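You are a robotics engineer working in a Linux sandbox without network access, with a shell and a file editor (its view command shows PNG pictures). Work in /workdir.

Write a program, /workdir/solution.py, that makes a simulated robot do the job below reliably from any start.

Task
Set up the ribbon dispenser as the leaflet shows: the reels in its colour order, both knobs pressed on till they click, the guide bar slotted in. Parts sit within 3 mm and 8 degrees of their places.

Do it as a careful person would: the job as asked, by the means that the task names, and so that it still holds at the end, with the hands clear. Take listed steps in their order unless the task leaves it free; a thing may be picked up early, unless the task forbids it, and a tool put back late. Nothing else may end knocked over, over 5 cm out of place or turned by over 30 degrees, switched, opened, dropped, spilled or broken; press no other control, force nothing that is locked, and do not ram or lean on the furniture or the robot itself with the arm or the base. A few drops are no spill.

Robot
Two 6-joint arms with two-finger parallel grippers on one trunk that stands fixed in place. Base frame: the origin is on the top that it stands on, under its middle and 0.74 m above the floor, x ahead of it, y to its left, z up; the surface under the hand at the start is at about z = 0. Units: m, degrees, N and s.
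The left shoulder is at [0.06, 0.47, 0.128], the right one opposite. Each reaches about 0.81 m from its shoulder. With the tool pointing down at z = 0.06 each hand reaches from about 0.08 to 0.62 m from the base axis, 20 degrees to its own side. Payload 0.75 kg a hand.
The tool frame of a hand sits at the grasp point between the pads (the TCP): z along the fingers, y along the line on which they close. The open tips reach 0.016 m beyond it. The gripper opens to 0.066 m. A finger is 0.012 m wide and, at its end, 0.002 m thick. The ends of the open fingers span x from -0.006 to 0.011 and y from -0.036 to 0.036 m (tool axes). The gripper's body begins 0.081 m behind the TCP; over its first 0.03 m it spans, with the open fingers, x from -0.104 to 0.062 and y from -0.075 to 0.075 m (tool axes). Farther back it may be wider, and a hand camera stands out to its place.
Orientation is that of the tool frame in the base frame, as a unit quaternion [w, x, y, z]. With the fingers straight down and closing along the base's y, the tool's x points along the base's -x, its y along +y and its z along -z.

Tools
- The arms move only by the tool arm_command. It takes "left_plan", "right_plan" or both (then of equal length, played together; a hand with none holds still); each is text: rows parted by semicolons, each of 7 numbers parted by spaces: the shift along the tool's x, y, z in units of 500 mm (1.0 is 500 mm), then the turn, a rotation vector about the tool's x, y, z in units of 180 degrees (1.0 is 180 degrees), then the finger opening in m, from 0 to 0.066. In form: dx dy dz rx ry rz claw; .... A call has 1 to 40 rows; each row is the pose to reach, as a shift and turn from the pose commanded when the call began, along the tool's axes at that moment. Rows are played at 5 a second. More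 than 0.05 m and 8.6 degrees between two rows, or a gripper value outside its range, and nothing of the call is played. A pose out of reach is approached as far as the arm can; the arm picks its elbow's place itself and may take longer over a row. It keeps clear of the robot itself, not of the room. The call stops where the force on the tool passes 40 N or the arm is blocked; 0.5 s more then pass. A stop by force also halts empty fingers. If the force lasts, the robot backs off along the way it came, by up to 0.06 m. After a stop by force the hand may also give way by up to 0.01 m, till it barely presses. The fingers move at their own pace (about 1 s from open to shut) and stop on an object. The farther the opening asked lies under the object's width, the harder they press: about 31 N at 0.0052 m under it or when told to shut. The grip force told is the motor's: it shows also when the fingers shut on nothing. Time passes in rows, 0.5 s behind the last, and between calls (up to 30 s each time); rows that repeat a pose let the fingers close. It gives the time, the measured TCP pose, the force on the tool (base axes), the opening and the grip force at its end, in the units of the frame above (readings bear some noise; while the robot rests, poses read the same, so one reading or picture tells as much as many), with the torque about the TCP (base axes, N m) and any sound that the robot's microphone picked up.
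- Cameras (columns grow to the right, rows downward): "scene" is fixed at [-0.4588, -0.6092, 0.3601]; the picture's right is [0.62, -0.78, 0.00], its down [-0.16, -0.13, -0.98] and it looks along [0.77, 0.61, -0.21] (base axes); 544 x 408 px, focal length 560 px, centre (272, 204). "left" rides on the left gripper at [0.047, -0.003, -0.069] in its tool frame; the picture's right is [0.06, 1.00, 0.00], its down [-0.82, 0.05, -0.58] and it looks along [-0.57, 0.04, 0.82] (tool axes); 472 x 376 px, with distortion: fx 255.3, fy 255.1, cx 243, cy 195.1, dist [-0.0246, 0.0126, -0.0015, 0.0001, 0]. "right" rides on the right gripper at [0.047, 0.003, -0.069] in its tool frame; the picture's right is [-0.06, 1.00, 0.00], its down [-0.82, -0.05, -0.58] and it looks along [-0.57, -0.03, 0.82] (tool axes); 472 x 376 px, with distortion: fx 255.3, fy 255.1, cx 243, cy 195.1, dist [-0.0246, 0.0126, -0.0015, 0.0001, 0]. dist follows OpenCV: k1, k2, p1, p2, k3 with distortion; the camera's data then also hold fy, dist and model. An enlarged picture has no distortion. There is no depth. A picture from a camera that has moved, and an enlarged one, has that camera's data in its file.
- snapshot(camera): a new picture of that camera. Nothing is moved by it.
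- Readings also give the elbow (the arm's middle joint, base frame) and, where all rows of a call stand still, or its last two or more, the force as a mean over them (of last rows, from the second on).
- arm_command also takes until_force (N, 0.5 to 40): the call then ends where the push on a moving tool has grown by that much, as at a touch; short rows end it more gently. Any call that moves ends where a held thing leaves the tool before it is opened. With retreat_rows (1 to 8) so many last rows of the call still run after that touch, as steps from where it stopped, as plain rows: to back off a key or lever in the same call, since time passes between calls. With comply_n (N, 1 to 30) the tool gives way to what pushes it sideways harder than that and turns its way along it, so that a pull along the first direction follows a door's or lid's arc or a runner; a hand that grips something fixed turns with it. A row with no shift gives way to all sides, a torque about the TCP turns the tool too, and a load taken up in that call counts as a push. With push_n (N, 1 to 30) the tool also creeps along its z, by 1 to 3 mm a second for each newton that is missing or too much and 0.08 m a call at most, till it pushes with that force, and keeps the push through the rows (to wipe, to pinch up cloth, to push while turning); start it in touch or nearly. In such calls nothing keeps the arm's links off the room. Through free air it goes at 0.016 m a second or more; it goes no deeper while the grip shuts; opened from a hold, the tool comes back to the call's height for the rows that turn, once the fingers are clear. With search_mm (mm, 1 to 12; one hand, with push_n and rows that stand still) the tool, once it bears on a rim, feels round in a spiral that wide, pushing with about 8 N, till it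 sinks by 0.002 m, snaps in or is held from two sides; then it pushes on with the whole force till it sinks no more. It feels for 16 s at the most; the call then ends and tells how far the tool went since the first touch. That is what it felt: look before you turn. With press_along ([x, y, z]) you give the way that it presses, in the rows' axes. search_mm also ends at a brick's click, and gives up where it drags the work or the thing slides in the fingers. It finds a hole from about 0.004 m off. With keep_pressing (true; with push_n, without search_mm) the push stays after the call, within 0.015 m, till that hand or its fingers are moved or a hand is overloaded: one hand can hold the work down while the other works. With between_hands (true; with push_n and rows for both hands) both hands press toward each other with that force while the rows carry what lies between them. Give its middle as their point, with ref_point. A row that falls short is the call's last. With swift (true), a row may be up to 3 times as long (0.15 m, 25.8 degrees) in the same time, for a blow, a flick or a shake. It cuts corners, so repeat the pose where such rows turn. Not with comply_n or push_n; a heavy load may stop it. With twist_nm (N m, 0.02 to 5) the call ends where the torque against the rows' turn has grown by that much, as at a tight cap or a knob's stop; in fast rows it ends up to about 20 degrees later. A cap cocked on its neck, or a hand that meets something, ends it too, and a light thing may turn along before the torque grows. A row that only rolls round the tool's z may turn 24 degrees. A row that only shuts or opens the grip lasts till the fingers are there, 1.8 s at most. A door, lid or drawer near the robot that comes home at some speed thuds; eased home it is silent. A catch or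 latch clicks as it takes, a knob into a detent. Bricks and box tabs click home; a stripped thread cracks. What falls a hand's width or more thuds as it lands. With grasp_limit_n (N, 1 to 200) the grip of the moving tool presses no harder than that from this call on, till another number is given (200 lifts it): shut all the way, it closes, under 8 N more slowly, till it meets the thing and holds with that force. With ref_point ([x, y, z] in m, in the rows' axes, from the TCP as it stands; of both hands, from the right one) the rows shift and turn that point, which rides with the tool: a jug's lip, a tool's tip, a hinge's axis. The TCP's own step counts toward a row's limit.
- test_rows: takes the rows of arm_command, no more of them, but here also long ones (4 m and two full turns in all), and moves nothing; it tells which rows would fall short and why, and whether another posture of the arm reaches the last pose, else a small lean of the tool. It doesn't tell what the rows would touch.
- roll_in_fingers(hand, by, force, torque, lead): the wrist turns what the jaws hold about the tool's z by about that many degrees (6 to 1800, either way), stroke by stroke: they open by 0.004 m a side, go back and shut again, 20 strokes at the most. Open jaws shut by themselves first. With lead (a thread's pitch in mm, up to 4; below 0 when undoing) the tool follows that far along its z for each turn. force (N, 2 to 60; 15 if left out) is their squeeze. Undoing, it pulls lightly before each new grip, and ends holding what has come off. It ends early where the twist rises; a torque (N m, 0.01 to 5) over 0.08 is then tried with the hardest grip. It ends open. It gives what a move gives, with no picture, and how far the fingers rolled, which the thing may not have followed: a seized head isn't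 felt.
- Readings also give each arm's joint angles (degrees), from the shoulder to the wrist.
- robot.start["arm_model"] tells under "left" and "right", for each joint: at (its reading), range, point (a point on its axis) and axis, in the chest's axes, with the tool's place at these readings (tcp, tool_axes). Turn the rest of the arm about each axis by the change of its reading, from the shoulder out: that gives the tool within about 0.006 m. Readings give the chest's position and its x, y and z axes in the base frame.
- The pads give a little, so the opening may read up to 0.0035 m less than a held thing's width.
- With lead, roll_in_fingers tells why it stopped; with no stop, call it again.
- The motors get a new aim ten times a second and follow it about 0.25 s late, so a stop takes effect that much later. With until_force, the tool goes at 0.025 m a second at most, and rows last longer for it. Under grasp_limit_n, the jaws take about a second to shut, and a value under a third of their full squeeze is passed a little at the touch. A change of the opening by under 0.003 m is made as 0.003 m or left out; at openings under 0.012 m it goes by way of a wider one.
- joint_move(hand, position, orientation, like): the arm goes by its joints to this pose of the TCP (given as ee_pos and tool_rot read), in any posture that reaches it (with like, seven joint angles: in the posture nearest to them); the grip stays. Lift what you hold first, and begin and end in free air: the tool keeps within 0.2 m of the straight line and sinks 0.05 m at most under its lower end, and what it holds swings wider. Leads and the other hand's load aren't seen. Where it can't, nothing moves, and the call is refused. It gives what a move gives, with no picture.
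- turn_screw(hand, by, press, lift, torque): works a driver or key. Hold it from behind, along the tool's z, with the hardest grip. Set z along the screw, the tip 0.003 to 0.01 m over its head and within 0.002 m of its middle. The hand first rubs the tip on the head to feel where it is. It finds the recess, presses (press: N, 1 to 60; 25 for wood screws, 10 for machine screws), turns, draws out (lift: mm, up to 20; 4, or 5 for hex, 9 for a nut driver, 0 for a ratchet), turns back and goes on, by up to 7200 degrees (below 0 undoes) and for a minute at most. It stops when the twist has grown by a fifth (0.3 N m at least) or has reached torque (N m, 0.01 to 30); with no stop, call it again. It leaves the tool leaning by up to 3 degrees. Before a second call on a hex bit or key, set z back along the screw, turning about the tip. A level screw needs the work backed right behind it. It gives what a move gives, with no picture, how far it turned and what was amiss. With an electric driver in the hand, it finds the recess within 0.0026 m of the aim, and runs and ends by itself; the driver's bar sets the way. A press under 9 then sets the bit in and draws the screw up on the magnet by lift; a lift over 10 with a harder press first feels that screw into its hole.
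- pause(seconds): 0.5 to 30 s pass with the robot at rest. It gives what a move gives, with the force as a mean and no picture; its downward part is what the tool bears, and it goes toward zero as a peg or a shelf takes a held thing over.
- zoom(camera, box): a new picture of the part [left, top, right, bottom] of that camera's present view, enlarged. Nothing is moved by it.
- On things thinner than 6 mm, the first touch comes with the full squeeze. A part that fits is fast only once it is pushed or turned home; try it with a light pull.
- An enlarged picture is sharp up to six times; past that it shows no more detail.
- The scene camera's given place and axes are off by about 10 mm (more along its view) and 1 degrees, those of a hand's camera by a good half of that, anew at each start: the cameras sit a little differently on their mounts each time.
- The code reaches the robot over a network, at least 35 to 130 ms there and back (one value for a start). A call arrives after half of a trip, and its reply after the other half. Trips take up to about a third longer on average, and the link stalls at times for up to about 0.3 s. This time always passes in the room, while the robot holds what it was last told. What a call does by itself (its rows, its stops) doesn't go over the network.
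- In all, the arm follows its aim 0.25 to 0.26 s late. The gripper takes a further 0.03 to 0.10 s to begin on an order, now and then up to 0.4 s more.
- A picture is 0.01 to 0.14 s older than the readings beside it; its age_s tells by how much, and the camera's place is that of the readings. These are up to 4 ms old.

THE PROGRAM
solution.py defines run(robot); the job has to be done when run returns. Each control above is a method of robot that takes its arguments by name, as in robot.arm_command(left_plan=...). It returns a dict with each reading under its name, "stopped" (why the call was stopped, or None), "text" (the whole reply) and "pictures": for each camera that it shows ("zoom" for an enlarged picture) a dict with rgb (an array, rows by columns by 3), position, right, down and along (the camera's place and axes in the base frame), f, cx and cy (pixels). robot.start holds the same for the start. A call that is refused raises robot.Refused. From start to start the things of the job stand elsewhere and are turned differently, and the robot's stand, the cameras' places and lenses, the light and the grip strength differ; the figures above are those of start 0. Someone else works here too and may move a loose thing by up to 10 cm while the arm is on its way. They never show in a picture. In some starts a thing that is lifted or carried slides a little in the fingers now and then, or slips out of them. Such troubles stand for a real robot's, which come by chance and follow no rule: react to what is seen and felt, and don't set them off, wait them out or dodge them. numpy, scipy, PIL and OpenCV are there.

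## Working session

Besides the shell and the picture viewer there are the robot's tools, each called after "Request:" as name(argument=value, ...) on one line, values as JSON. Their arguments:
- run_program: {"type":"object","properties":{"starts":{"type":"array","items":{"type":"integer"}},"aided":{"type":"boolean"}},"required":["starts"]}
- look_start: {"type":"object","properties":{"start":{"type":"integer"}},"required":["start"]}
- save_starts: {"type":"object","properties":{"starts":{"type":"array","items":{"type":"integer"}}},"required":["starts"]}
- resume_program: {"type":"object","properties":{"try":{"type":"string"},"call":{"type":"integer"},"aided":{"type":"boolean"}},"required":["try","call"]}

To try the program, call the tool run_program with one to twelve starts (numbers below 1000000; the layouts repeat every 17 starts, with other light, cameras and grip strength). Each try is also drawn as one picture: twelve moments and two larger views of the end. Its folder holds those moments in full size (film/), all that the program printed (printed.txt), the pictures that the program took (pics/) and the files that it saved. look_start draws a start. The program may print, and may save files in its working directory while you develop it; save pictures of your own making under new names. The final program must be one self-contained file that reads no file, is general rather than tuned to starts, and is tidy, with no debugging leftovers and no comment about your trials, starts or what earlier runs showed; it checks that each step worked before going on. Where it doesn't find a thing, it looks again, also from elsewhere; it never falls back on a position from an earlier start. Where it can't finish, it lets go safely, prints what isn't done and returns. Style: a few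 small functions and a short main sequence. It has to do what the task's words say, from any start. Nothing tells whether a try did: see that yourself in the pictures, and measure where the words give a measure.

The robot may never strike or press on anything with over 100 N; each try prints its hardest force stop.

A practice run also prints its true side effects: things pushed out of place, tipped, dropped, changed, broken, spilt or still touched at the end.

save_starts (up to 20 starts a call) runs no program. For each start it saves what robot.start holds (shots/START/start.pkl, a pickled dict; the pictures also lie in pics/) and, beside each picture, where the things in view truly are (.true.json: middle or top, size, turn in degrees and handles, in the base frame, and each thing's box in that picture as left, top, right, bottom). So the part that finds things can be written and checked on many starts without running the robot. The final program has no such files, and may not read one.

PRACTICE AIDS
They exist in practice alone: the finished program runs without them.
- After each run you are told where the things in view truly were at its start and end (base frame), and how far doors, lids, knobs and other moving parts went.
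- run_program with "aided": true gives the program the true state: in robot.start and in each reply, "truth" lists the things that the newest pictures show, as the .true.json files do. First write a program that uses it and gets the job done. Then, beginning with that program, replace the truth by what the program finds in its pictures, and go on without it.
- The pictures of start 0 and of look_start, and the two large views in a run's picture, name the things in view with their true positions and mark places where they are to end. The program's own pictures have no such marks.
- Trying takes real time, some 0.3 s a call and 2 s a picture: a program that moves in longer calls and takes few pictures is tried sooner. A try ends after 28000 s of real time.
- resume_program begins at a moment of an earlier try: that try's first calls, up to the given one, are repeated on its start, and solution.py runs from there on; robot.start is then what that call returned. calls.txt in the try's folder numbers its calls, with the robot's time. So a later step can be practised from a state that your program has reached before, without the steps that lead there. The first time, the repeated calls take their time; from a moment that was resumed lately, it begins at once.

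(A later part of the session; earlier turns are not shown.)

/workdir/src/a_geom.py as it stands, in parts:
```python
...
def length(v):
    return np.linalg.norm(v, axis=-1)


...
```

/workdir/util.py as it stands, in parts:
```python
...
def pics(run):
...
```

View /workdir/v/a.png

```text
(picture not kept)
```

```bash
cd /workdir
cat > t37.py <<'E'
from sh import *
import sys
run=(int(sys.argv[1]),int(sys.argv[2])); last={}
for k,p in enumerate(pics(run)):
    for t in p['truth'] or []:
        if 'centre' not in t: continue
        c=np.array(t['centre']); n=t['name']
        if any(w in n for w in sys.argv[3:]) and (n not in last or length(c-last[n])>0.012): print(k,n,c,t.get('yaw'),t.get('tilt')); last[n]=c
E
python t37.py 16 5 knob; echo; python t37.py 16 12 knob;  sed -n '/examine/,/press /p' runs/016_start12/log.txt | grep -v 'inspect .* reel\|miss' | cut -c1-130 | head -150
```

```text
0 end knob [0.307 0.23  0.029] -5.0 90
0 end knob [ 0.284 -0.22   0.029] 178.0 90
1 end knob [0.307 0.23  0.029] -5.0 90
1 end knob [ 0.284 -0.22   0.029] 178.0 90
2 end knob [0.307 0.23  0.029] -5.0 90
2 end knob [ 0.284 -0.22   0.029] 178.0 90
3 end knob [0.307 0.23  0.029] -5.0 90
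3 end knob [ 0.284 -0.22   0.029] 178.0 90
4 end knob [0.307 0.23  0.029] -5.0 90
4 end knob [ 0.284 -0.22   0.029] 178.0 90
5 end knob [0.307 0.23  0.029] -5.0 90
5 end knob [ 0.284 -0.22   0.029] 178.0 90
6 end knob [0.307 0.23  0.029] -5.0 90
6 end knob [ 0.284 -0.22   0.029] 178.0 90
7 end knob [0.307 0.23  0.029] -5.0 90
7 end knob [ 0.284 -0.22   0.029] 178.0 90
8 end knob [0.307 0.23  0.029] -5.0 90
8 end knob [ 0.284 -0.22   0.029] 178.0 90
9 end knob [0.307 0.23  0.029] -5.0 90
9 end knob [ 0.284 -0.22   0.029] 178.0 90
10 end knob [0.307 0.23  0.029] -5.0 90
10 end knob [ 0.284 -0.22   0.029] 178.0 90
11 end knob [0.307 0.23  0.029] -5.0 90
11 end knob [ 0.284 -0.22   0.029] 178.0 90
12 end knob [0.307 0.23  0.029] -5.0 90
12 end knob [ 0.284 -0.22   0.029] 178.0 90
13 end knob [0.307 0.23  0.029] -5.0 90
13 end knob [ 0.284 -0.22   0.029] 178.0 90
14 end knob [0.307 0.23  0.029] -5.0 90
14 end knob [ 0.284 -0.22   0.029] 178.0 90
15 end knob [0.307 0.23  0.029] -5.0 90
15 end knob [ 0.284 -0.22   0.029] 178.0 90
16 end knob [0.307 0.23  0.029] -5.0 90
16 end knob [ 0.284 -0.22   0.029] 178.0 90
17 end knob [0.307 0.23  0.029] -5.0 90
17 end knob [ 0.284 -0.22   0.029] 178.0 90
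18 end knob [0.307 0.23  0.029] -5.0 90
18 end knob [ 0.284 -0.22   0.029] 178.0 90
19 end knob [0.307 0.23  0.029] -5.0 90
19 end knob [ 0.284 -0.22   0.029] 178.0 90
20 end knob [0.307 0.23  0.029] -5.0 90
20 end knob [ 0.284 -0.22   0.029] 178.0 90
21 end knob [0.307 0.23  0.029] -5.0 90
21 end knob [ 0.284 -0.22   0.029] 178.0 90
22 end knob [0.307 0.23  0.029] -5.0 90
22 end knob [ 0.284 -0.22   0.029] 178.0 90
23 end knob [0.307 0.23  0.029] -5.0 90
23 end knob [ 0.284 -0.22   0.029] 178.0 90
24 end knob [0.307 0.23  0.029] -5.0 90
24 end knob [ 0.284 -0.22   0.029] 178.0 90
25 end knob [0.307 0.23  0.029] -5.0 90
25 end knob [ 0.284 -0.22   0.029] 178.0 90
26 end knob [0.307 0.23  0.029] -5.0 90
26 end knob [ 0.284 -0.22   0.029] 178.0 90
27 end knob [0.307 0.23  0.029] -5.0 90
27 end knob [ 0.284 -0.22   0.029] 178.0 90
28 end knob [0.307 0.23  0.029] -5.0 90
28 end knob [ 0.284 -0.22   0.029] 178.0 90
29 end knob [0.307 0.23  0.029] -5.0 90
29 end knob [ 0.284 -0.22   0.029] 178.0 90
30 end knob [0.307 0.23  0.029] -5.0 90
30 end knob [ 0.284 -0.22   0.029] 178.0 90
31 end knob [0.307 0.23  0.029] -5.0 90
31 end knob [ 0.284 -0.22   0.029] 178.0 90
32 end knob [0.307 0.23  0.029] -5.0 90
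32 end knob [ 0.284 -0.22   0.029] 178.0 90
33 end knob [0.307 0.23  0.029] -5.0 90
33 end knob [ 0.284 -0.22   0.029] 178.0 90
34 end knob [0.307 0.23  0.029] -5.0 90
34 end knob [ 0.284 -0.22   0.029] 178.0 90
35 end knob [0.307 0.23  0.029] -5.0 90
35 end knob [ 0.284 -0.22   0.029] 178.0 90
36 end knob [0.307 0.23  0.029] -5.0 90
36 end knob [ 0.284 -0.22   0.029] 178.0 90
37 end knob [0.307 0.23  0.029] -5.0 90
37 end knob [ 0.284 -0.22   0.029] 178.0 90
38 end knob [0.307 0.23  0.029] -5.0 90
38 end knob [ 0.284 -0.22   0.029] 178.0 90
39 end knob [0.307 0.23  0.029] -5.0 90
39 end knob [ 0.284 -0.22   0.029] 178.0 90
40 end knob [0.307 0.23  0.029] -5.0 90
40 end knob [ 0.284 -0.22   0.029] 178.0 90
41 end knob [0.307 0.23  0.029] -5.0 90
41 end knob [ 0.284 -0.22   0.029] 178.0 90
42 end knob [0.307 0.23  0.029] -5.0 90
42 end knob [ 0.284 -0.22   0.029] 178.0 90
43 end knob [0.307 0.23  0.029] -5.0 90
43 end knob [ 0.284 -0.22   0.029] 178.0 90
44 end knob [0.307 0.23  0.029] -5.0 90
44 end knob [ 0.284 -0.22   0.029] 178.0 90
45 end knob [0.307 0.23  0.029] -5.0 90
45 end knob [ 0.284 -0.22   0.029] 178.0 90
46 end knob [0.307 0.23  0.029] -5.0 90
46 end knob [ 0.284 -0.22   0.029] 178.0 90
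47 end knob [0.307 0.23  0.029] -5.0 90
47 end knob [ 0.284 -0.22   0.029] 178.0 90
48 end knob [0.307 0.23  0.029] -5.0 90
48 end knob [ 0.284 -0.22   0.029] 177.0 90
49 end knob [0.307 0.23  0.029] -5.0 90
49 end knob [ 0.284 -0.22   0.029] 177.0 90
50 end knob [0.307 0.23  0.029] -5.0 90
50 end knob [ 0.284 -0.22   0.029] 177.0 90
51 end knob [0.307 0.23  0.029] -5.0 90
51 end knob [ 0.284 -0.22   0.029] 177.0 90
52 end knob [0.307 0.23  0.029] -5.0 90
52 end knob [ 0.284 -0.22   0.029] 177.0 90
53 end knob [0.307 0.23  0.029] -5.0 90
53 end knob [ 0.284 -0.22   0.029] 177.0 90
54 end knob [0.307 0.23  0.029] -5.0 90
54 end knob [ 0.284 -0.22   0.029] 177.0 90
55 end knob [0.307 0.23  0.029] -5.0 90
55 end knob [ 0.284 -0.22   0.029] 177.0 90
56 end knob [0.307 0.23  0.029] -5.0 90
56 end knob [ 0.284 -0.22   0.029] 177.0 90
57 end knob [0.307 0.23  0.029] -5.0 90
57 end knob [ 0.284 -0.22   0.029] 177.0 90
58 end knob [0.307 0.23  0.029] -5.0 90
58 end knob [ 0.284 -0.22   0.029] 177.0 90
59 end knob [0.307 0.23  0.029] -5.0 90
59 end knob [ 0.284 -0.22   0.029] 177.0 90
60 end knob [0.307 0.23  0.029] -5.0 90
60 end knob [ 0.284 -0.22   0.029] 177.0 90
61 end knob [0.307 0.23  0.029] -5.0 90
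61 end knob [ 0.284 -0.22   0.029] 177.0 90
62 end knob [0.307 0.23  0.029] -5.0 90
62 end knob [ 0.284 -0.22   0.029] 177.0 90
63 end knob [0.307 0.23  0.029] -5.0 90
63 end knob [ 0.284 -0.22   0.029] 177.0 90
64 end knob [0.307 0.23  0.029] -5.0 90
64 end knob [ 0.284 -0.22   0.029] 177.0 90
65 end knob [0.307 0.23  0.029] -5.0 90
65 end knob [ 0.284 -0.22   0.029] 177.0 90
66 end knob [0.307 0.23  0.029] -5.0 90
66 end knob [ 0.284 -0.22   0.029] 177.0 90
67 end knob [0.307 0.23  0.029] -5.0 90
67 end knob [ 0.284 -0.22   0.029] 177.0 90
68 end knob [0.307 0.23  0.029] -5.0 90
68 end knob [ 0.284 -0.22   0.029] 177.0 90
69 end knob [0.307 0.23  0.029] -5.0 90
69 end knob [ 0.284 -0.22   0.029] 177.0 90
70 end knob [0.307 0.23  0.029] -5.0 90
70 end knob [ 0.284 -0.22   0.029] 177.0 90
71 end knob [0.307 0.23  0.029] -5.0 90
71 end knob [ 0.284 -0.22   0.029] 177.0 90
72 end knob [0.307 0.23  0.029] -5.0 90
72 end knob [ 0.284 -0.22   0.029] 177.0 90
73 end knob [0.307 0.23  0.029] -5.0 90
73 end knob [ 0.284 -0.22   0.029] 177.0 90
74 end knob [0.307 0.23  0.029] -5.0 90
74 end knob [ 0.284 -0.22   0.029] 177.0 90
75 end knob [0.307 0.23  0.029] -5.0 90
75 end knob [ 0.284 -0.22   0.029] 177.0 90
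76 end knob [0.307 0.23  0.029] -5.0 90
76 end knob [ 0.284 -0.22   0.029] 177.0 90
77 end knob [0.307 0.23  0.029] -5.0 90
77 end knob [ 0.284 -0.22   0.029] 177.0 90
78 end knob [0.307 0.23  0.029] -5.0 90
78 end knob [ 0.284 -0.22   0.029] 177.0 90
79 end knob [0.307 0.23  0.029] -5.0 90
79 end knob [ 0.284 -0.22   0.029] 177.0 90
80 end knob [0.307 0.23  0.029] -5.0 90
80 end knob [ 0.284 -0.22   0.029] 177.0 90
81 end knob [0.307 0.23  0.029] -5.0 90
81 end knob [ 0.284 -0.22   0.029] 177.0 90
82 end knob [0.307 0.23  0.029] -5.0 90
82 end knob [ 0.284 -0.22   0.029] 177.0 90
83 end knob [0.307 0.23  0.029] -5.0 90
83 end knob [ 0.284 -0.22   0.029] 177.0 90
84 end knob [0.307 0.23  0.029] -5.0 90
84 end knob [ 0.284 -0.22   0.029] 177.0 90
85 end knob [0.307 0.23  0.029] -5.0 90
85 end knob [ 0.284 -0.22   0.029] 177.0 90
86 end knob [0.307 0.23  0.029] -5.0 90
86 end knob [ 0.284 -0.22   0.029] 177.0 90
87 end knob [0.307 0.23  0.029] -5.0 90
87 end knob [ 0.284 -0.22   0.029] 177.0 90
88 end knob [0.307 0.23  0.029] -5.0 90
88 end knob [ 0.284 -0.22   0.029] 177.0 90
89 end knob [0.307 0.23  0.029] -5.0 90
89 end knob [ 0.284 -0.22   0.029] 177.0 90
90 end knob [0.307 0.23  0.029] -5.0 90
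90 end knob [ 0.284 -0.22   0.029] 177.0 90
91 end knob [0.307 0.23  0.029] -5.0 90
91 end knob [ 0.284 -0.22   0.029] 177.0 90
92 end knob [0.307 0.23  0.029] -5.0 90
92 end knob [ 0.284 -0.22   0.029] 177.0 90
93 end knob [0.307 0.23  0.029] -5.0 90
93 end knob [ 0.284 -0.22   0.029] 177.0 90
94 end knob [0.307 0.23  0.029] -5.0 90
94 end knob [ 0.284 -0.22   0.029] 177.0 90
95 end knob [0.307 0.23  0.029] -5.0 90
95 end knob [ 0.284 -0.22   0.029] 177.0 90
96 end knob [0.307 0.23  0.029] -5.0 90
96 end knob [ 0.284 -0.22   0.029] 177.0 90
97 end knob [0.307 0.23  0.029] -5.0 90
97 end knob [ 0.284 -0.22   0.029] 177.0 90
98 end knob [0.307 0.23  0.029] -5.0 90
98 end knob [ 0.284 -0.22   0.029] 177.0 90
99 end knob [0.307 0.23  0.029] -5.0 90
99 end knob [ 0.284 -0.22   0.029] 177.0 90
100 end knob [0.307 0.23  0.029] -5.0 90
100 end knob [ 0.284 -0.22   0.029] 177.0 90
101 end knob [0.307 0.23  0.029] -5.0 90
101 end knob [ 0.284 -0.22   0.029] 177.0 90
102 end knob [0.307 0.23  0.029] -5.0 90
102 end knob [ 0.284 -0.22   0.029] 177.0 90
103 end knob [0.307 0.23  0.029] -5.0 90
103 end knob [ 0.284 -0.22   0.029] 177.0 90
104 end knob [0.307 0.23  0.029] -5.0 90
104 end knob [ 0.284 -0.22   0.029] 177.0 90
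105 end knob [0.307 0.23  0.029] -5.0 90
105 end knob [ 0.284 -0.22   0.029] 177.0 90
106 end knob [0.307 0.23  0.029] -5.0 90
106 end knob [ 0.284 -0.22   0.029] 177.0 90
107 end knob [0.307 0.23  0.029] -5.0 90
107 end knob [ 0.284 -0.22   0.029] 177.0 90
108 end knob [0.307 0.23  0.029] -5.0 90
108 end knob [ 0.284 -0.22   0.029] 177.0 90
109 end knob [0.307 0.23  0.029] -5.0 90
109 end knob [ 0.284 -0.22   0.029] 177.0 90
110 end knob [0.307 0.23  0.029] -5.0 90
110 end knob [ 0.284 -0.22   0.029] 177.0 90
111 end knob [0.307 0.23  0.029] -5.0 90
111 end knob [ 0.284 -0.22   0.029] 177.0 90
112 end knob [0.307 0.23  0.029] -5.0 90
112 end knob [ 0.284 -0.22   0.029] 177.0 90
113 end knob [0.307 0.23  0.029] -5.0 90
113 end knob [ 0.284 -0.22   0.029] 177.0 90
114 end knob [0.307 0.23  0.029] -5.0 90
114 end knob [ 0.284 -0.22   0.029] 177.0 90
115 end knob [0.307 0.23  0.029] -5.0 90
115 end knob [ 0.284 -0.22   0.029] 177.0 90
116 end knob [0.307 0.23  0.029] -5.0 90
116 end knob [ 0.284 -0.22   0.029] 177.0 90
117 end knob [0.307 0.23  0.029] -5.0 90
117 end knob [ 0.284 -0.22   0.029] 177.0 90
118 end knob [0.307 0.23  0.029] -5.0 90
118 end knob [ 0.284 -0.22   0.029] 177.0 90
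119 end knob [0.307 0.23  0.029] -5.0 90
119 end knob [ 0.284 -0.22   0.029] 177.0 90
120 end knob [0.307 0.23  0.029] -5.0 90
120 end knob [ 0.284 -0.22   0.029] 177.0 90
121 end knob [0.307 0.23  0.029] -5.0 90
121 end knob [ 0.284 -0.22   0.029] 177.0 90
122 end knob [0.307 0.23  0.029] -5.0 90
122 end knob [ 0.284 -0.22   0.029] 177.0 90
123 end knob [0.307 0.23  0.029] -5.0 90
123 end knob [ 0.284 -0.22   0.029] 177.0 90
124 end knob [0.307 0.23  0.029] -5.0 90
124 end knob [ 0.284 -0.22   0.029] 177.0 90
125 end knob [0.307 0.23  0.029] -5.0 90
125 end knob [ 0.284 -0.22   0.029] 177.0 90
126 end knob [0.307 0.23  0.029] -5.0 90
126 end knob [ 0.284 -0.22   0.029] 177.0 90
127 end knob [0.307 0.23  0.029] -5.0 90
127 end knob [ 0.284 -0.22   0.029] 177.0 90
128 end knob [0.307 0.23  0.029] -5.0 90
128 end knob [ 0.284 -0.22   0.029] 177.0 90
129 end knob [0.307 0.23  0.029] -5.0 90
129 end knob [ 0.284 -0.22   0.029] 177.0 90
130 end knob [0.307 0.23  0.029] -5.0 90
130 end knob [ 0.284 -0.22   0.029] 177.0 90
131 end knob [0.307 0.23  0.029] -5.0 90
131 end knob [ 0.284 -0.22   0.029] 177.0 90
132 end knob [0.307 0.23  0.029] -5.0 90
132 end knob [ 0.284 -0.22   0.029] 177.0 90
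133 end knob [0.307 0.23  0.029] -5.0 90
133 end knob [ 0.284 -0.22   0.029] 177.0 90
134 end knob [0.307 0.23  0.029] -5.0 90
134 end knob [ 0.284 -0.22   0.029] 177.0 90
135 end knob [0.307 0.23  0.029] -5.0 90
135 end knob [ 0.284 -0.22   0.029] 177.0 90
136 end knob [0.307 0.23  0.029] -5.0 90
136 end knob [ 0.284 -0.22   0.029] 177.0 90
137 end knob [0.307 0.23  0.029] -5.0 90
137 end knob [ 0.284 -0.22   0.029] 177.0 90
138 end knob [0.307 0.23  0.029] -5.0 90
138 end knob [ 0.284 -0.22   0.029] 177.0 90
139 end knob [0.307 0.23  0.029] -5.0 90
139 end knob [ 0.284 -0.22   0.029] 177.0 90
140 end knob [0.307 0.23  0.029] -5.0 90
140 end knob [ 0.284 -0.22   0.029] 177.0 90
141 end knob [0.307 0.23  0.029] -5.0 90
141 end knob [ 0.284 -0.22   0.029] 177.0 90
142 end knob [0.307 0.23  0.029] -5.0 90
142 end knob [ 0.286 -0.221  0.078] -174.0 90
143 end knob [0.307 0.23  0.029] -5.0 90
143 end knob [ 0.286 -0.221  0.078] -174.0 90
144 end knob [0.307 0.23  0.029] -5.0 90
144 end knob [ 0.133 -0.046  0.141] 107.0 90
145 end knob [0.307 0.23  0.029] -5.0 90
145 end knob [ 0.133 -0.046  0.141] 107.0 90
146 end knob [0.307 0.23  0.029] -5.0 90
146 end knob [ 0.14  -0.046  0.084] 102.0 91
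147 end knob [0.307 0.23  0.029] -5.0 90
147 end knob [ 0.14  -0.046  0.084] 102.0 91
148 end knob [0.307 0.23  0.029] -5.0 90
148 end knob [ 0.15  -0.04   0.085] 108.0 90
149 end knob [0.307 0.23  0.029] -5.0 90
149 end knob [ 0.15  -0.04   0.085] 108.0 90
150 end knob [0.307 0.23  0.029] -5.0 90
150 end knob [ 0.156 -0.036  0.084] 117.0 90
151 end knob [0.307 0.23  0.029] -5.0 90
151 end knob [ 0.156 -0.036  0.084] 117.0 90
152 end knob [0.307 0.23  0.029] -5.0 90
152 end knob [ 0.156 -0.036  0.084] 117.0 90
153 end knob [0.307 0.23  0.029] -5.0 90
153 end knob [ 0.156 -0.036  0.084] 117.0 90
154 end knob [0.307 0.23  0.029] -5.0 90
154 end knob [ 0.161 -0.034  0.084] 113.0 90
155 end knob [0.307 0.23  0.029] -5.0 90
155 end knob [ 0.161 -0.033  0.084] 113.0 90
156 end knob [0.307 0.23  0.029] -5.0 90
156 end knob [ 0.16  -0.034  0.084] 115.0 90
157 end knob [0.307 0.23  0.029] -5.0 90
157 end knob [ 0.16  -0.034  0.084] 115.0 90
158 end knob [0.307 0.23  0.029] -5.0 90
158 end knob [ 0.16  -0.034  0.084] 115.0 90
159 end knob [0.307 0.23  0.029] -5.0 90
159 end knob [ 0.16  -0.034  0.084] 115.0 90
160 end knob [0.315 0.306 0.029] -2.0 90
160 end knob [ 0.16  -0.034  0.084] 115.0 90
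161 end knob [0.315 0.306 0.029] -2.0 90
161 end knob [ 0.16  -0.034  0.084] 115.0 90
162 end knob [0.315 0.306 0.029] -2.0 90
162 end knob [ 0.16  -0.034  0.084] 115.0 90
163 end knob [0.315 0.306 0.029] -2.0 90
163 end knob [ 0.16  -0.034  0.084] 115.0 90
164 end knob [0.315 0.306 0.029] -2.0 90
164 end knob [ 0.16  -0.034  0.084] 115.0 90
165 end knob [0.315 0.306 0.029] -2.0 90
165 end knob [ 0.16  -0.034  0.084] 115.0 90
166 end knob [0.315 0.306 0.029] -2.0 90
166 end knob [ 0.16  -0.034  0.084] 115.0 90
167 end knob [0.315 0.306 0.029] -2.0 90
167 end knob [ 0.16  -0.034  0.084] 115.0 90
168 end knob [0.315 0.306 0.029] -2.0 90
168 end knob [ 0.16  -0.034  0.084] 115.0 90
169 end knob [0.315 0.306 0.029] -2.0 90
169 end knob [ 0.16  -0.034  0.084] 115.0 90
170 end knob [0.315 0.306 0.029] -2.0 90
170 end knob [ 0.16  -0.034  0.084] 115.0 90
171 end knob [0.315 0.306 0.029] -2.0 90
171 end knob [ 0.16  -0.034  0.084] 115.0 90
172 end knob [0.315 0.306 0.029] -2.0 90
172 end knob [ 0.16  -0.034  0.084] 115.0 90
173 end knob [0.315 0.306 0.029] -2.0 90
173 end knob [ 0.16  -0.034  0.084] 115.0 90
174 end knob [0.315 0.306 0.029] -2.0 90
174 end knob [ 0.16  -0.034  0.084] 115.0 90
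175 end knob [0.315 0.306 0.029] -2.0 90
175 end knob [ 0.16  -0.034  0.084] 115.0 90
176 end knob [0.315 0.306 0.029] -2.0 90
176 end knob [ 0.16  -0.034  0.084] 115.0 90
< truncated lines 355-1322 >
...44] 136.0 90
417 end knob [ 0.147 -0.024  0.084] -45.0 90
418 end knob [0.301 0.129 0.084] 135.0 90
418 end knob [ 0.147 -0.024  0.084] -45.0 90
419 end knob [0.301 0.129 0.084] 135.0 90
419 end knob [ 0.147 -0.024  0.084] -45.0 90
420 end knob [0.293 0.121 0.085] 134.0 90
420 end knob [ 0.147 -0.024  0.084] -45.0 90
421 end knob [0.293 0.121 0.085] 134.0 90
421 end knob [ 0.147 -0.024  0.084] -45.0 90
422 end knob [0.292 0.118 0.084] 135.0 90
422 end knob [ 0.147 -0.024  0.084] -45.0 90
423 end knob [0.292 0.118 0.084] 135.0 90
423 end knob [ 0.147 -0.024  0.084] -45.0 90
424 end knob [0.302 0.129 0.084] 136.0 90
424 end knob [ 0.147 -0.024  0.084] -45.0 90
425 end knob [0.302 0.129 0.084] 136.0 90
425 end knob [ 0.147 -0.024  0.084] -45.0 90
426 end knob [0.293 0.122 0.084] 135.0 90
426 end knob [ 0.147 -0.024  0.084] -45.0 90
427 end knob [0.293 0.122 0.084] 135.0 90
427 end knob [ 0.147 -0.024  0.084] -45.0 90
428 end knob [0.291 0.119 0.084] 136.0 90
428 end knob [ 0.147 -0.024  0.084] -45.0 90
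429 end knob [0.291 0.119 0.084] 136.0 90
429 end knob [ 0.147 -0.024  0.084] -45.0 90
430 end knob [0.291 0.119 0.084] 137.0 90
430 end knob [ 0.147 -0.024  0.084] -45.0 90
431 end knob [0.291 0.119 0.084] 137.0 90
431 end knob [ 0.147 -0.024  0.084] -45.0 90
432 end knob [0.302 0.128 0.085] 134.0 90
432 end knob [ 0.147 -0.024  0.084] -45.0 90
433 end knob [0.302 0.128 0.085] 134.0 90
433 end knob [ 0.147 -0.024  0.084] -45.0 90
434 end knob [0.293 0.12  0.084] 134.0 90
434 end knob [ 0.147 -0.024  0.084] -45.0 90
435 end knob [0.293 0.12  0.084] 134.0 90
435 end knob [ 0.147 -0.024  0.084] -45.0 90
436 end knob [0.29  0.118 0.084] 135.0 90
436 end knob [ 0.147 -0.024  0.084] -45.0 90
437 end knob [0.29  0.118 0.084] 135.0 90
437 end knob [ 0.147 -0.024  0.084] -45.0 90
438 end knob [0.29  0.118 0.084] 136.0 90
438 end knob [ 0.147 -0.024  0.084] -45.0 90
439 end knob [0.29  0.118 0.084] 136.0 90
439 end knob [ 0.147 -0.024  0.084] -45.0 90
440 end knob [0.302 0.129 0.085] 134.0 90
440 end knob [ 0.147 -0.024  0.084] -45.0 90
441 end knob [0.302 0.129 0.085] 134.0 90
441 end knob [ 0.147 -0.024  0.084] -45.0 90
442 end knob [0.293 0.12  0.085] 133.0 90
442 end knob [ 0.147 -0.024  0.084] -45.0 90
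443 end knob [0.293 0.12  0.085] 133.0 90
443 end knob [ 0.147 -0.024  0.084] -45.0 90
444 end knob [0.287 0.115 0.084] 134.0 90
444 end knob [ 0.147 -0.024  0.084] -45.0 90
445 end knob [0.287 0.115 0.084] 134.0 90
445 end knob [ 0.147 -0.024  0.084] -45.0 90
446 end knob [0.287 0.115 0.084] 134.0 90
446 end knob [ 0.147 -0.024  0.084] -45.0 90
447 end knob [0.287 0.115 0.084] 134.0 90
447 end knob [ 0.147 -0.024  0.084] -45.0 90
448 end knob [0.282 0.111 0.084] 134.0 90
448 end knob [ 0.147 -0.024  0.084] -45.0 90
449 end knob [0.282 0.111 0.084] 134.0 90
449 end knob [ 0.147 -0.024  0.084] -45.0 90
450 end knob [0.283 0.111 0.084] 133.0 91
450 end knob [ 0.147 -0.024  0.084] -45.0 90
451 end knob [0.282 0.11  0.084] 135.0 90
451 end knob [ 0.148 -0.024  0.084] -45.0 90
452 end knob [0.282 0.11  0.084] 135.0 90
452 end knob [ 0.148 -0.024  0.084] -45.0 90
453 end knob [0.282 0.11  0.084] 135.0 90
453 end knob [ 0.148 -0.024  0.084] -45.0 90
454 end knob [0.282 0.11  0.084] 135.0 90
454 end knob [ 0.148 -0.024  0.084] -45.0 90
455 end knob [0.282 0.11  0.084] 135.0 90
455 end knob [ 0.148 -0.024  0.084] -45.0 90
456 end knob [0.282 0.11  0.084] 135.0 90
456 end knob [ 0.148 -0.024  0.084] -45.0 90
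457 end knob [0.282 0.11  0.084] 135.0 90
457 end knob [ 0.148 -0.024  0.084] -45.0 90
458 end knob [0.282 0.11  0.084] 135.0 90
458 end knob [ 0.148 -0.024  0.084] -45.0 90
459 end knob [0.282 0.11  0.084] 135.0 90
459 end knob [ 0.148 -0.024  0.084] -45.0 90
460 end knob [0.282 0.11  0.084] 135.0 90
460 end knob [ 0.148 -0.024  0.084] -45.0 90
461 end knob [0.282 0.11  0.084] 135.0 90
461 end knob [ 0.148 -0.024  0.084] -45.0 90
462 end knob [0.282 0.11  0.084] 135.0 90
462 end knob [ 0.148 -0.024  0.084] -45.0 90
463 end knob [0.282 0.11  0.084] 135.0 90
463 end knob [ 0.148 -0.024  0.084] -45.0 90
464 end knob [0.282 0.11  0.084] 135.0 90
464 end knob [ 0.148 -0.024  0.084] -45.0 90
465 end knob [0.282 0.11  0.084] 135.0 90
465 end knob [ 0.148 -0.024  0.084] -45.0 90
466 end knob [0.282 0.11  0.084] 135.0 90
466 end knob [ 0.148 -0.024  0.084] -45.0 90
467 end knob [0.282 0.11  0.084] 135.0 90
467 end knob [ 0.148 -0.024  0.084] -45.0 90
468 end knob [0.282 0.11  0.084] 135.0 90
468 end knob [ 0.148 -0.024  0.084] -45.0 90
469 end knob [0.282 0.11  0.084] 135.0 90
469 end knob [ 0.148 -0.024  0.084] -45.0 90
470 end knob [0.282 0.11  0.084] 135.0 90
470 end knob [ 0.148 -0.024  0.084] -45.0 90
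471 end knob [0.282 0.11  0.084] 135.0 90
471 end knob [ 0.148 -0.024  0.084] -45.0 90
472 end knob [0.282 0.11  0.084] 135.0 90
472 end knob [ 0.148 -0.024  0.084] -45.0 90
473 end knob [0.282 0.11  0.084] 135.0 90
473 end knob [ 0.148 -0.024  0.084] -45.0 90
474 end knob [0.282 0.11  0.084] 135.0 90
474 end knob [ 0.148 -0.024  0.084] -45.0 90
475 end knob [0.282 0.11  0.084] 135.0 90
475 end knob [ 0.148 -0.024  0.084] -45.0 90
476 end knob [0.282 0.11  0.084] 135.0 90
476 end knob [ 0.148 -0.024  0.084] -45.0 90
477 end knob [0.282 0.11  0.084] 135.0 90
477 end knob [ 0.148 -0.023  0.084] -45.0 90
478 end knob [0.282 0.11  0.084] 135.0 90
478 end knob [ 0.148 -0.023  0.084] -45.0 90
479 end knob [0.282 0.11  0.084] 135.0 90
479 end knob [ 0.148 -0.023  0.084] -45.0 90
480 end knob [0.282 0.11  0.084] 135.0 90
480 end knob [ 0.148 -0.023  0.084] -45.0 90
481 end knob [0.282 0.11  0.084] 135.0 90
481 end knob [ 0.148 -0.023  0.084] -45.0 90
482 end knob [0.282 0.11  0.084] 135.0 90
482 end knob [ 0.148 -0.023  0.084] -45.0 90
483 end knob [0.282 0.11  0.084] 135.0 90
483 end knob [ 0.148 -0.023  0.084] -45.0 90
484 end knob [0.282 0.11  0.084] 135.0 90
484 end knob [ 0.148 -0.023  0.084] -45.0 90
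485 end knob [0.282 0.11  0.084] 135.0 90
485 end knob [ 0.148 -0.023  0.084] -45.0 90
486 end knob [0.282 0.11  0.084] 135.0 90
486 end knob [ 0.148 -0.023  0.084] -45.0 90
487 end knob [0.282 0.11  0.084] 135.0 90
487 end knob [ 0.148 -0.023  0.084] -45.0 90
488 end knob [0.282 0.11  0.084] 135.0 90
488 end knob [ 0.148 -0.023  0.084] -45.0 90
489 end knob [0.282 0.11  0.084] 135.0 90
489 end knob [ 0.148 -0.023  0.084] -45.0 90
490 end knob [0.282 0.11  0.084] 135.0 90
490 end knob [ 0.148 -0.023  0.084] -45.0 90
491 end knob [0.282 0.11  0.084] 135.0 90
491 end knob [ 0.148 -0.023  0.084] -45.0 90
492 end knob [0.282 0.11  0.084] 135.0 90
492 end knob [ 0.148 -0.023  0.084] -45.0 90
 442s c305 p128   examine [np.float64(0.84), np.float64(0.53)] [-0.036  0.999  0.006]
 442s c305 p128 move knob right cost 1.4 pitch 160 False
 448s c308 p130   see 0.88 [ 0.5  0.1 -0.4 -0.3 -0.  -0.3]
 449s c311 p132   see 0.86 [ 0.2 -0.1  0.3 -0.3 -0.   0. ]
 452s c313 p132   grip 0.0269 [-0.3  0.4 -0.1  0.2  0.2  0.2]
 454s c316 p134   hold 0.84 [-0.  0. -0.  0.  0. -0.]
 457s c319 p136   hold 0.85 [ 0.  0.  0. -0.  0. -0.]
 457s c319 p136   stand 0.61 [-0.2 -0.  -0.3  0.5 -0.  -0.1]
 457s c319 p136   off [33.5 61.1]
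 459s c322 p138   hold 0.97 [ 0.  0. -0.  0.  0. -0.]
 459s c322 p138   stand 0.59 [-0.2  0.2  0.  -0.1  0.   0. ]
 459s c322 p138   off [28.2  1.5]
 462s c326 p140   hold 1.02 [ 0.  0.  0. -0.  0. -0.]
 462s c326 p140   stand 0.58 [-0.  -0.2 -0.2 -0.   0.1  0.1]
 462s c326 p140   off [15.6  1.3]
 463s c329 p142   hold 0.95 [ 0.  0. -0.  0. -0. -0.]
 463s c329 p142   stand 0.60 [ 0.4  0.2  0.3  0.1 -0.1 -0.1]
 463s c329 p142   off [28.2  1.4]
 466s c333 p144   hold 1.02 [ 0.  0. -0.  0.  0. -0.]
 466s c333 p144   stand 0.57 [-0.3 -0.5 -0.2 -0.1  0.2  0. ]
 466s c333 p144   off [14.8  1.2]
 467s c336 p146   hold 0.97 [ 0.  0.  0.  0.  0. -0.]
 467s c336 p146   stand 0.59 [ 0.3  0.2  0.1 -0.1 -0.2  0. ]
 467s c336 p146   off [27.8  0.9]
 469s c340 p148   hold 1.03 [-0. -0. -0.  0. -0.  0.]
 469s c340 p148   stand 0.58 [-0.3  0.1 -0.1  0.1  0.1  0.1]
 469s c340 p148   off [15.2  0.6]
 472s c343 p150   hold 1.02 [ 0.  0.  0. -0. -0. -0.]
 472s c343 p150   stand 0.58 [ 0.2 -0.3  0.2 -0.  -0.  -0. ]
 472s c343 p150   off [6.4 0.8]
 472s c345 p152   hold 1.02 [-0.  0.  0.  0. -0.  0.]
 472s c345 p152   stand 0.58 [-0.  -0.1 -0.1 -0.   0.  -0. ]
 472s c345 p152   off [6.3 0.8]
 474s c348 p154   hold 1.02 [ 0. -0.  0. -0.  0.  0.]
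 474s c348 p154   stand 0.55 [-0.1  0.3  0.   0.1  0.   0. ]
 474s c348 p154   off [1.  0.2]
 481s c352 p155   stand 0.58 [ 0.3 -0.1  0.3 -0.1  0.3 -0. ]
 481s c352 p155   inspect knob 0.00 False
 481s c352 p155 SAVE
 481s c352 p155 TROUBLE the knob has not been found
 524s c389 p176   stand 0.60 [ 0.  -0.2 -0.6 -0.6  0.4  0.1]
 524s c389 p176 found knob 0.41 [ 0.258  0.24   0.03   0.988  0.143 -0.057]
 532s c391 p177   see 0.42 [ 0.1  0.4 -0.7  0.4 -0.4 -0.6]
 534s c393 p178   see 0.43 [-0.2 -0.6 -0.  -0.4  0.4 -0.1]
 536s c395 p178   grip 0.0528 [ 0.2  0.1 -2.4  0.1  0.   0.2]
 536s c396 p179   hold 0.27 [ 0.8 -0.1 -2.8  0.   0.3 -0.1]
 536s c396 p179   stand 0.68 [-0.1  0.6  0.6  0.2 -0.7  0. ]
 536s c396 p179   off [-1.1  1.5]
 538s c398 p180   hold 0.39 [ 0.  0. -0.  0.  0. -0.]
 538s c398 p180   stand 0.68 [-0.  -0.   0.1  0.1 -0.1 -0.1]
 538s c398 p180   off [0.4 0.5]
 545s c402 p181   stand 0.60 [ 0.4 -0.9 -0.6 -0.   0.3  0. ]
 545s c402 p181 SAVE
 563s c412 p186   examine [np.float64(0.56), np.float64(0.48)] [-0.002 -1.     0.006]
 563s c412 p186 move knob left cost 3.7 pitch -10 False
 572s c416 p188   see 0.00 [ 0.2  0.2 -1.2 -0.3  0.   0.3]
 572s c416 p188 TROUBLE the knob is not where it was
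 608s c443 p199   stand 0.60 [ 0.4 -0.3 -0.4 -0.1 -0.   0.2]
 618s c449 p202   examine [np.float64(0.69), np.float64(0.59)] [-0.005 -1.     0.007]
 618s c449 p202 move knob left cost 3.9 pitch -10 False
 626s c453 p204   see 0.40 [ 0.2  0.5 -1.3  2.7 -0.   0. ]
 628s c456 p206   see 0.57 [-0.1 -0.4  1.  -2.4  0.   0.2]
 630s c458 p206   grip 0.0269 [ 0.3  0.1 -0.5  0.2  0.1  0.4]
 632s c461 p208   hold 0.91 [ 0.4 -0.  -1.2 -0.1  0.1  0.3]
 641s c465 p210   hold 0.86 [ 0.  0. -0. -0.  0. -0.]
 641s c465 p210   stand 0.63 [-0.9  0.3  0.1 -0.1  0.2 -0.3]
 641s c465 p210   off [29.2 59.3]
 643s c468 p212   hold 0.79 [ 0.  0.  0. -0.  0. -0.]
 643s c468 p212   stand 0.46 [ 0.4  0.3  0.2  0.2 -0.1  0. ]
 643s c468 p212   off [26.7  1.7]
 649s c474 p214   hold 0.50 [-0.  0.  0.  0.  0.  0.]
 649s c474 p214   stand 0.21 [ 1.7  1.9  0.1 -0.1  0.1  0.2]
 649s c474 p214 TROUBLE the stand is not where it was
 657s c479 p216   hold 0.60 [-0.2 -0.   1.3  0.1  0.7 -0.4]
 703s c512 p227   stand 0.60 [-0.1 -0.1 -0.7  0.3 -0.3  0.2]
 703s c512 p227 found knob 0.25 [ 0.25   0.087  0.028 -0.803  0.594 -0.046]
 717s c518 p230   examine [np.float64(0.55), np.float64(0.38)] [-1.    -0.01  -0.011]
 717s c518 p230 move knob left cost 2.7 pitch 0 [0.1   0.12  0.014]
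 724s c521 p232   see 0.36 [ 2.2  3.7 -0.   0.  -0.4 -1.2]
 726s c524 p234   see 0.18 [-0.5  0.5  2.5 -0.1 -3.3  1.5]
 726s c524 p234 TROUBLE the knob is not where it was
 757s c549 p245   stand 0.59 [ 0.1 -0.1 -0.6  0.  -0.3  0.1]
 765s c555 p248   examine [np.float64(0.51), np.float64(0.41)] [-1.    -0.007 -0.01 ]
 765s c555 p248 move knob left cost 2.4 pitch 0 [0.1   0.12  0.014]
 772s c558 p250   see 0.31 [ 2.2  3.1 -0.5  0.  -1.2 -1.4]
 774s c561 p252   see 0.20 [-0.2 -0.2  2.2 -0.1 -4.3  0.2]
 774s c561 p252 TROUBLE the knob is not where it was
 805s c586 p263   stand 0.58 [-0.   0.6 -0.3  0.2 -0.3  0. ]
 805s c586 p263 found knob 0.16 [ 0.209  0.087  0.027 -0.698  0.686 -0.204]
 819s c592 p266   examine [np.float64(0.54), np.float64(0.4)] [-1.    -0.008 -0.011]
 819s c592 p266 move knob left cost 2.8 pitch 0 [0.1   0.12  0.014]
 826s c595 p268   see 0.35 [ 2.3  3.7 -0.   0.  -0.2 -0.6]
 828s c598 p270   see 0.20 [-0.5  0.3  3.2 -0.  -4.9  0.5]
 828s c598 p270 TROUBLE the knob is not where it was
 871s c636 p291   stand 0.61 [-0.2 -0.6  0.1 -0.  -0.2  0.1]
 871s c636 p291 found knob 0.22 [ 0.229  0.102  0.045 -0.69   0.723 -0.04 ]
 887s c642 p294   examine [np.float64(0.55), np.float64(0.42)] [-1.    -0.008 -0.01 ]
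 887s c642 p294 move knob left cost 2.7 pitch 0 [0.1   0.12  0.014]
 894s c645 p296   see 0.36 [ 1.6  3.6  0.1  0.  -0.5 -1. ]
 896s c648 p298   see 0.20 [-0.7 -0.   3.2 -0.  -4.1 -0.8]
 896s c648 p298 TROUBLE the knob is not where it was
 930s c674 p309   stand 0.60 [-0.3 -0.4 -0.4 -0.  -0.2  0.2]
 930s c674 p309 found knob 0.19 [ 0.211  0.086  0.026 -0.562  0.827  0.012]
 944s c680 p312   examine [np.float64(0.55), np.float64(0.41)] [-1.    -0.013 -0.016]
 944s c680 p312 move knob left cost 2.8 pitch 0 [0.1   0.12  0.014]
 951s c683 p314   see 0.35 [ 1.6  3.3  0.1  0.  -0.1 -1.5]
 953s c686 p316   see 0.22 [-0.6 -0.1  3.2 -0.  -4.5 -0.9]
 953s c686 p316 TROUBLE the knob is not where it was
 996s c724 p337   stand 0.59 [-0.1 -0.1 -0.2  0.2 -0.3  0. ]
 996s c724 p337 found knob 0.63 [ 0.148 -0.025  0.085  0.752  0.654  0.087]
1012s c730 p340   examine [np.float64(0.37), np.float64(0.52)] [-1.    -0.007 -0.014]
1012s c730 p340 move knob left cost 1.7 pitch 160 False
1018s c733 p342   see 0.50 [ 0.1  4.3  4.9 -0.   2.4 -0.4]
1020s c736 p344   see 0.37 [ 0.1 -0.1 -1.1 -0.   0.9 -0.1]
1023s c738 p344   grip 0.0262 [-0.1  0.7 -0.9  0.1  0.   0. ]
1024s c741 p346   hold 0.40 [ 0.  -0.1 -2.1  0.5 -0.1  1.3]
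1028s c743 p347   hold 0.50 [ 0. -0.  0. -0. -0.  0.]
1028s c743 p347   stand 0.62 [-0.6  0.5 -0.  -0.1  0.4 -0. ]
1028s c743 p347   off [33.6 59.7]
1030s c745 p348   hold 0.55 [-0.2  0.3  1.   0.4 -1.6  0.9]
1030s c745 p348   stand 0.63 [ 0.3  0.1  0.1 -0.  -0.  -0.1]
1030s c745 p348   off [25.9  0.7]
1032s c749 p350   hold 0.58 [-0.  0.  0.  0.  0.  0.]
1032s c749 p350   stand 0.62 [-0.2  0.1 -0.3  0.   0.  -0. ]
1032s c749 p350   off [15.2  1.2]
1033s c752 p352   hold 0.55 [-0.  0.  0.  0.  0.  0.]
1033s c752 p352   stand 0.66 [ 0.3  0.   0.  -0.  -0.1  0.1]
1033s c752 p352   off [28.1  1.6]
1036s c756 p354   hold 0.59 [-0.  0.  0. -0.  0.  0.]
1036s c756 p354   stand 0.61 [-0.1 -0.4  0.2  0.   0.1  0. ]
1036s c756 p354   off [15.7  0.6]
1038s c759 p356   hold 0.60 [ 0. -0.  0.  0. -0.  0.]
1038s c759 p356   stand 0.62 [-0.1  0.7 -0.2  0.1  0.  -0.1]
1038s c759 p356   off [15.4  1.7]
1039s c762 p358   hold 0.56 [-0.  0.  0. -0. -0. -0.]
1039s c762 p358   stand 0.64 [ 0.2 -0.6 -0.1 -0.1 -0.1  0.1]
1039s c762 p358   off [26.9  1. ]
1041s c766 p360   hold 0.59 [-0.  0. -0. -0. -0. -0.]
1041s c766 p360   stand 0.61 [-0.2  0.1  0.2 -0.   0.1 -0. ]
1041s c766 p360   off [15.3  0.3]
1043s c769 p362   hold 0.62 [ 0.  0.  0. -0. -0.  0.]
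1043s c769 p362   stand 0.60 [-0.2  0.3 -0.1  0.1  0.  -0. ]
1043s c769 p362   off [15.4  1.7]
1044s c772 p364   hold 0.56 [ 0. -0.  0. -0.  0. -0.]
1044s c772 p364   stand 0.64 [ 0.2 -0.4  0.2 -0.1 -0.   0. ]
1044s c772 p364   off [28.8  1.3]
1047s c776 p366   hold 0.60 [ 0.  0. -0.  0.  0.  0.]
1047s c776 p366   stand 0.61 [-0.2  0.4 -0.1  0.   0.  -0.1]
1047s c776 p366   off [15.5  1.1]
1048s c779 p368   hold 0.56 [-0. -0.  0.  0. -0. -0.]
```

```bash
cd /workdir
cat > t37.py <<'E'
"""t37.py run start word...: true moves (>12 mm) of things"""
from sh import *
import sys
run=(int(sys.argv[1]),int(sys.argv[2])); last={}
for k,p in enumerate(pics(run)):
    seen={}
    for t in p['truth'] or []:
        if 'centre' not in t: continue
        c=np.array(t['centre']); seen[t['name']]=seen.get(t['name'],0)+1; n=t['name']+str(seen[t['name']])
        if any(w in n for w in sys.argv[3:]) and (n not in last or length(c-last[n])>0.02): print(k,n,c,t.get('yaw'),t.get('tilt')); last[n]=c
E
python t37.py 16 12 knob | head -20; python sh.py 016 12 155 186 204 214 230 232 234 348 -s 0.8 -c 4
```

```text
0 end knob1 [0.256 0.242 0.029] 1.0 90
0 end knob2 [ 0.25  -0.216  0.029] -178.0 90
133 end knob2 [ 0.25  -0.215  0.079] 166.0 90
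135 end knob2 [ 0.125 -0.053  0.145] -41.0 90
137 end knob2 [ 0.13  -0.051  0.086] -40.0 91
149 end knob2 [ 0.144 -0.034  0.084] -41.0 90
207 end knob1 [0.257 0.242 0.08 ] 7.0 90
209 end knob1 [ 0.121 -0.043  0.143] 136.0 90
211 end knob1 [ 0.131 -0.049  0.086] 136.0 90
215 end knob1 [0.093 0.123 0.071] 94.0 91
217 end knob1 [0.101 0.121 0.014] 91.0 90
345 end knob1 [0.101 0.121 0.064] 91.0 90
347 end knob1 [0.304 0.133 0.144] 148.0 93
348 end knob1 [0.298 0.128 0.084] 147.0 92
381 end knob1 [ 0.333 -0.037  0.069] -62.0 97
383 end knob1 [ 0.341 -0.039  0.014] -87.0 90
401 end knob1 [ 0.342 -0.039  0.067] -88.0 90
405 end knob1 [ 0.332 -0.041  0.014] -149.0 90
414 end knob1 [ 0.333 -0.041  0.064] -149.0 90
416 end knob1 [0.305 0.133 0.144] 136.0 90
```

View /workdir/v/a.png

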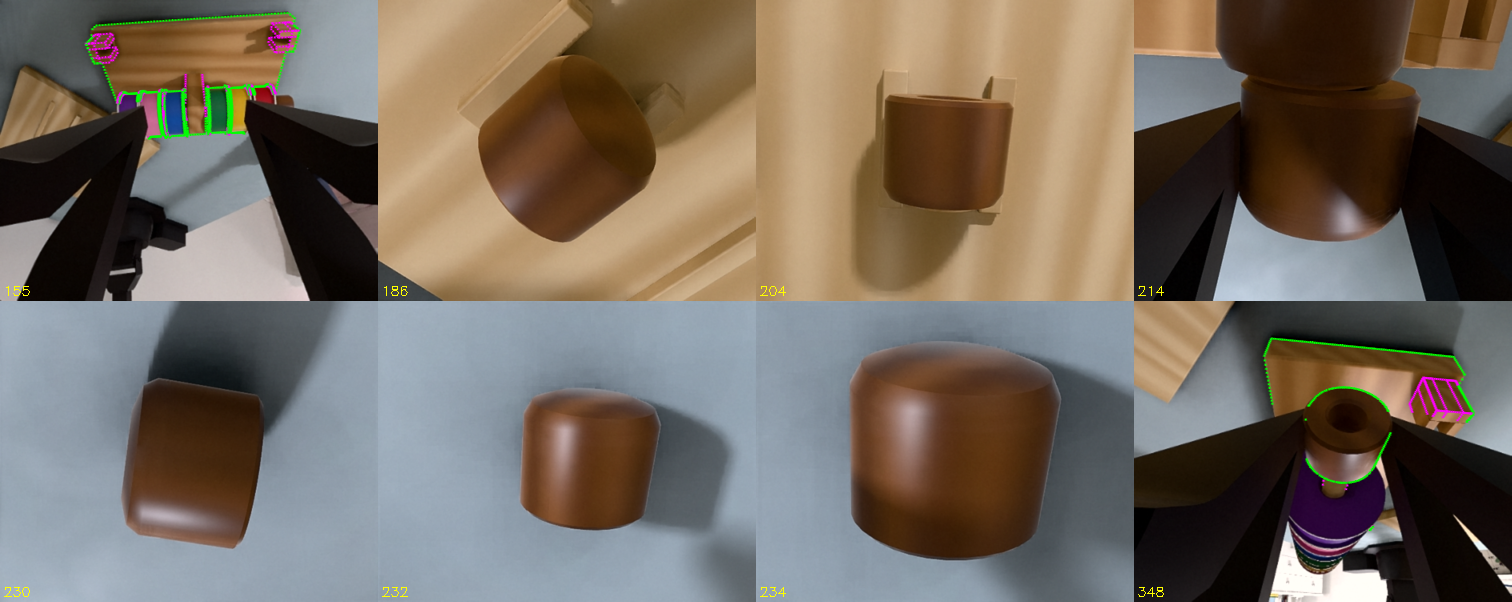

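```bash
cd /workdir
for s in 0 5 6 12; do echo == $s; grep 'move \|hold ' runs/016_start$s/log.txt | python3 -c "
import sys,re
for l in sys.stdin:
    if 'move' in l: m=' '.join(l.split()[4:7]); n=0; continue
    n+=1; v=[float(x) for x in re.findall(r'-?\d+\.\d*',l.split('[')[1])]
    if max(map(abs,v[:3]))>1.5 or max(map(abs,v[3:]))>2.5: print(m,n,' '.join(l.split()[2:]))
" | head -14; done; python sh.py 016 12 187 188 455 456 -s 0.8 -c 4
```

```text
== 0
yellow reel right 1 p60 hold 0.63 [-1.2 -0. -2.2 0. -0.2 0.1]
guide bar right 17 p192 hold 0.35 [ 0.5 -0.3 3.9 -0. 7.9 -0.4]
== 5
pink reel left 1 p84 hold 0.58 [-1.6 0.2 -0.5 -0. -0.3 -0.1]
knob left cost 1 p176 hold 0.33 [ 0.5 0.1 -1.7 -0. 0.3 0. ]
knob left cost 7 p199 hold 0.67 [-1.8 0.8 2.8 -0.1 0.6 0.2]
guide bar right 1 p204 hold 0.82 [-3.3 -0. 6.2 0. -4.5 0.2]
guide bar right 12 p215 hold 0.64 [ 1.2 0.1 -0.2 -0. 4.9 -0. ]
guide bar right 13 p216 hold 0.59 [ 0.9 0. -0.4 -0. 4.5 -0.1]
guide bar right 14 p217 hold 0.58 [ 0.9 -0. -0.5 -0. 4.6 -0.1]
guide bar right 15 p218 hold 0.52 [ 0.9 0.1 -0.5 0. 5.2 0.2]
guide bar right 16 p219 hold 0.45 [ 0.3 0. -0.6 -0. 5.4 -0. ]
guide bar right 17 p220 hold 0.33 [ 0. -0. -0.8 0.1 5. 0.2]
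guide bar right 18 p221 hold 0.23 [-0.2 -0. -0.4 0.1 4.6 0.2]
== 6
purple reel right 10 p129 hold 0.61 [ 0.5 0.2 -2.8 -0. 0.3 -0. ]
knob right cost 2 p142 hold 0.73 [ 0.8 -0.1 -1.3 -0.2 -3.4 0.6]
knob right cost 6 p150 hold 0.62 [-0.4 -0. 1.1 -0.1 5.4 0.4]
knob right cost 8 p154 hold 0.72 [ 0.7 0. -1.1 0. -3.1 -0. ]
knob right cost 12 p162 hold 0.60 [-0.8 -0.2 1.2 -0.2 2.9 0.4]
== 12
purple reel left 10 p123 hold 0.45 [ 1.7 -0.2 -2.6 0. 1.7 -0.1]
knob right cost 12 p179 hold 0.27 [ 0.8 -0.1 -2.8 0. 0.3 -0.1]
knob left cost 1 p346 hold 0.40 [ 0. -0.1 -2.1 0.5 -0.1 1.3]
knob left cost 20 p382 hold 0.40 [-0.3 -0.1 3.9 -0. 2.4 0.2]
knob left cost 1 p415 hold 0.65 [ 2.1 -0.1 -0.8 0.1 0.6 0.3]
guide bar right 1 p454 hold 0.85 [-0.2 0.1 4.6 0. -3.2 0.2]
guide bar right 2 p455 hold 0.82 [-1.4 0.1 3.2 -0. 0.6 0. ]
```

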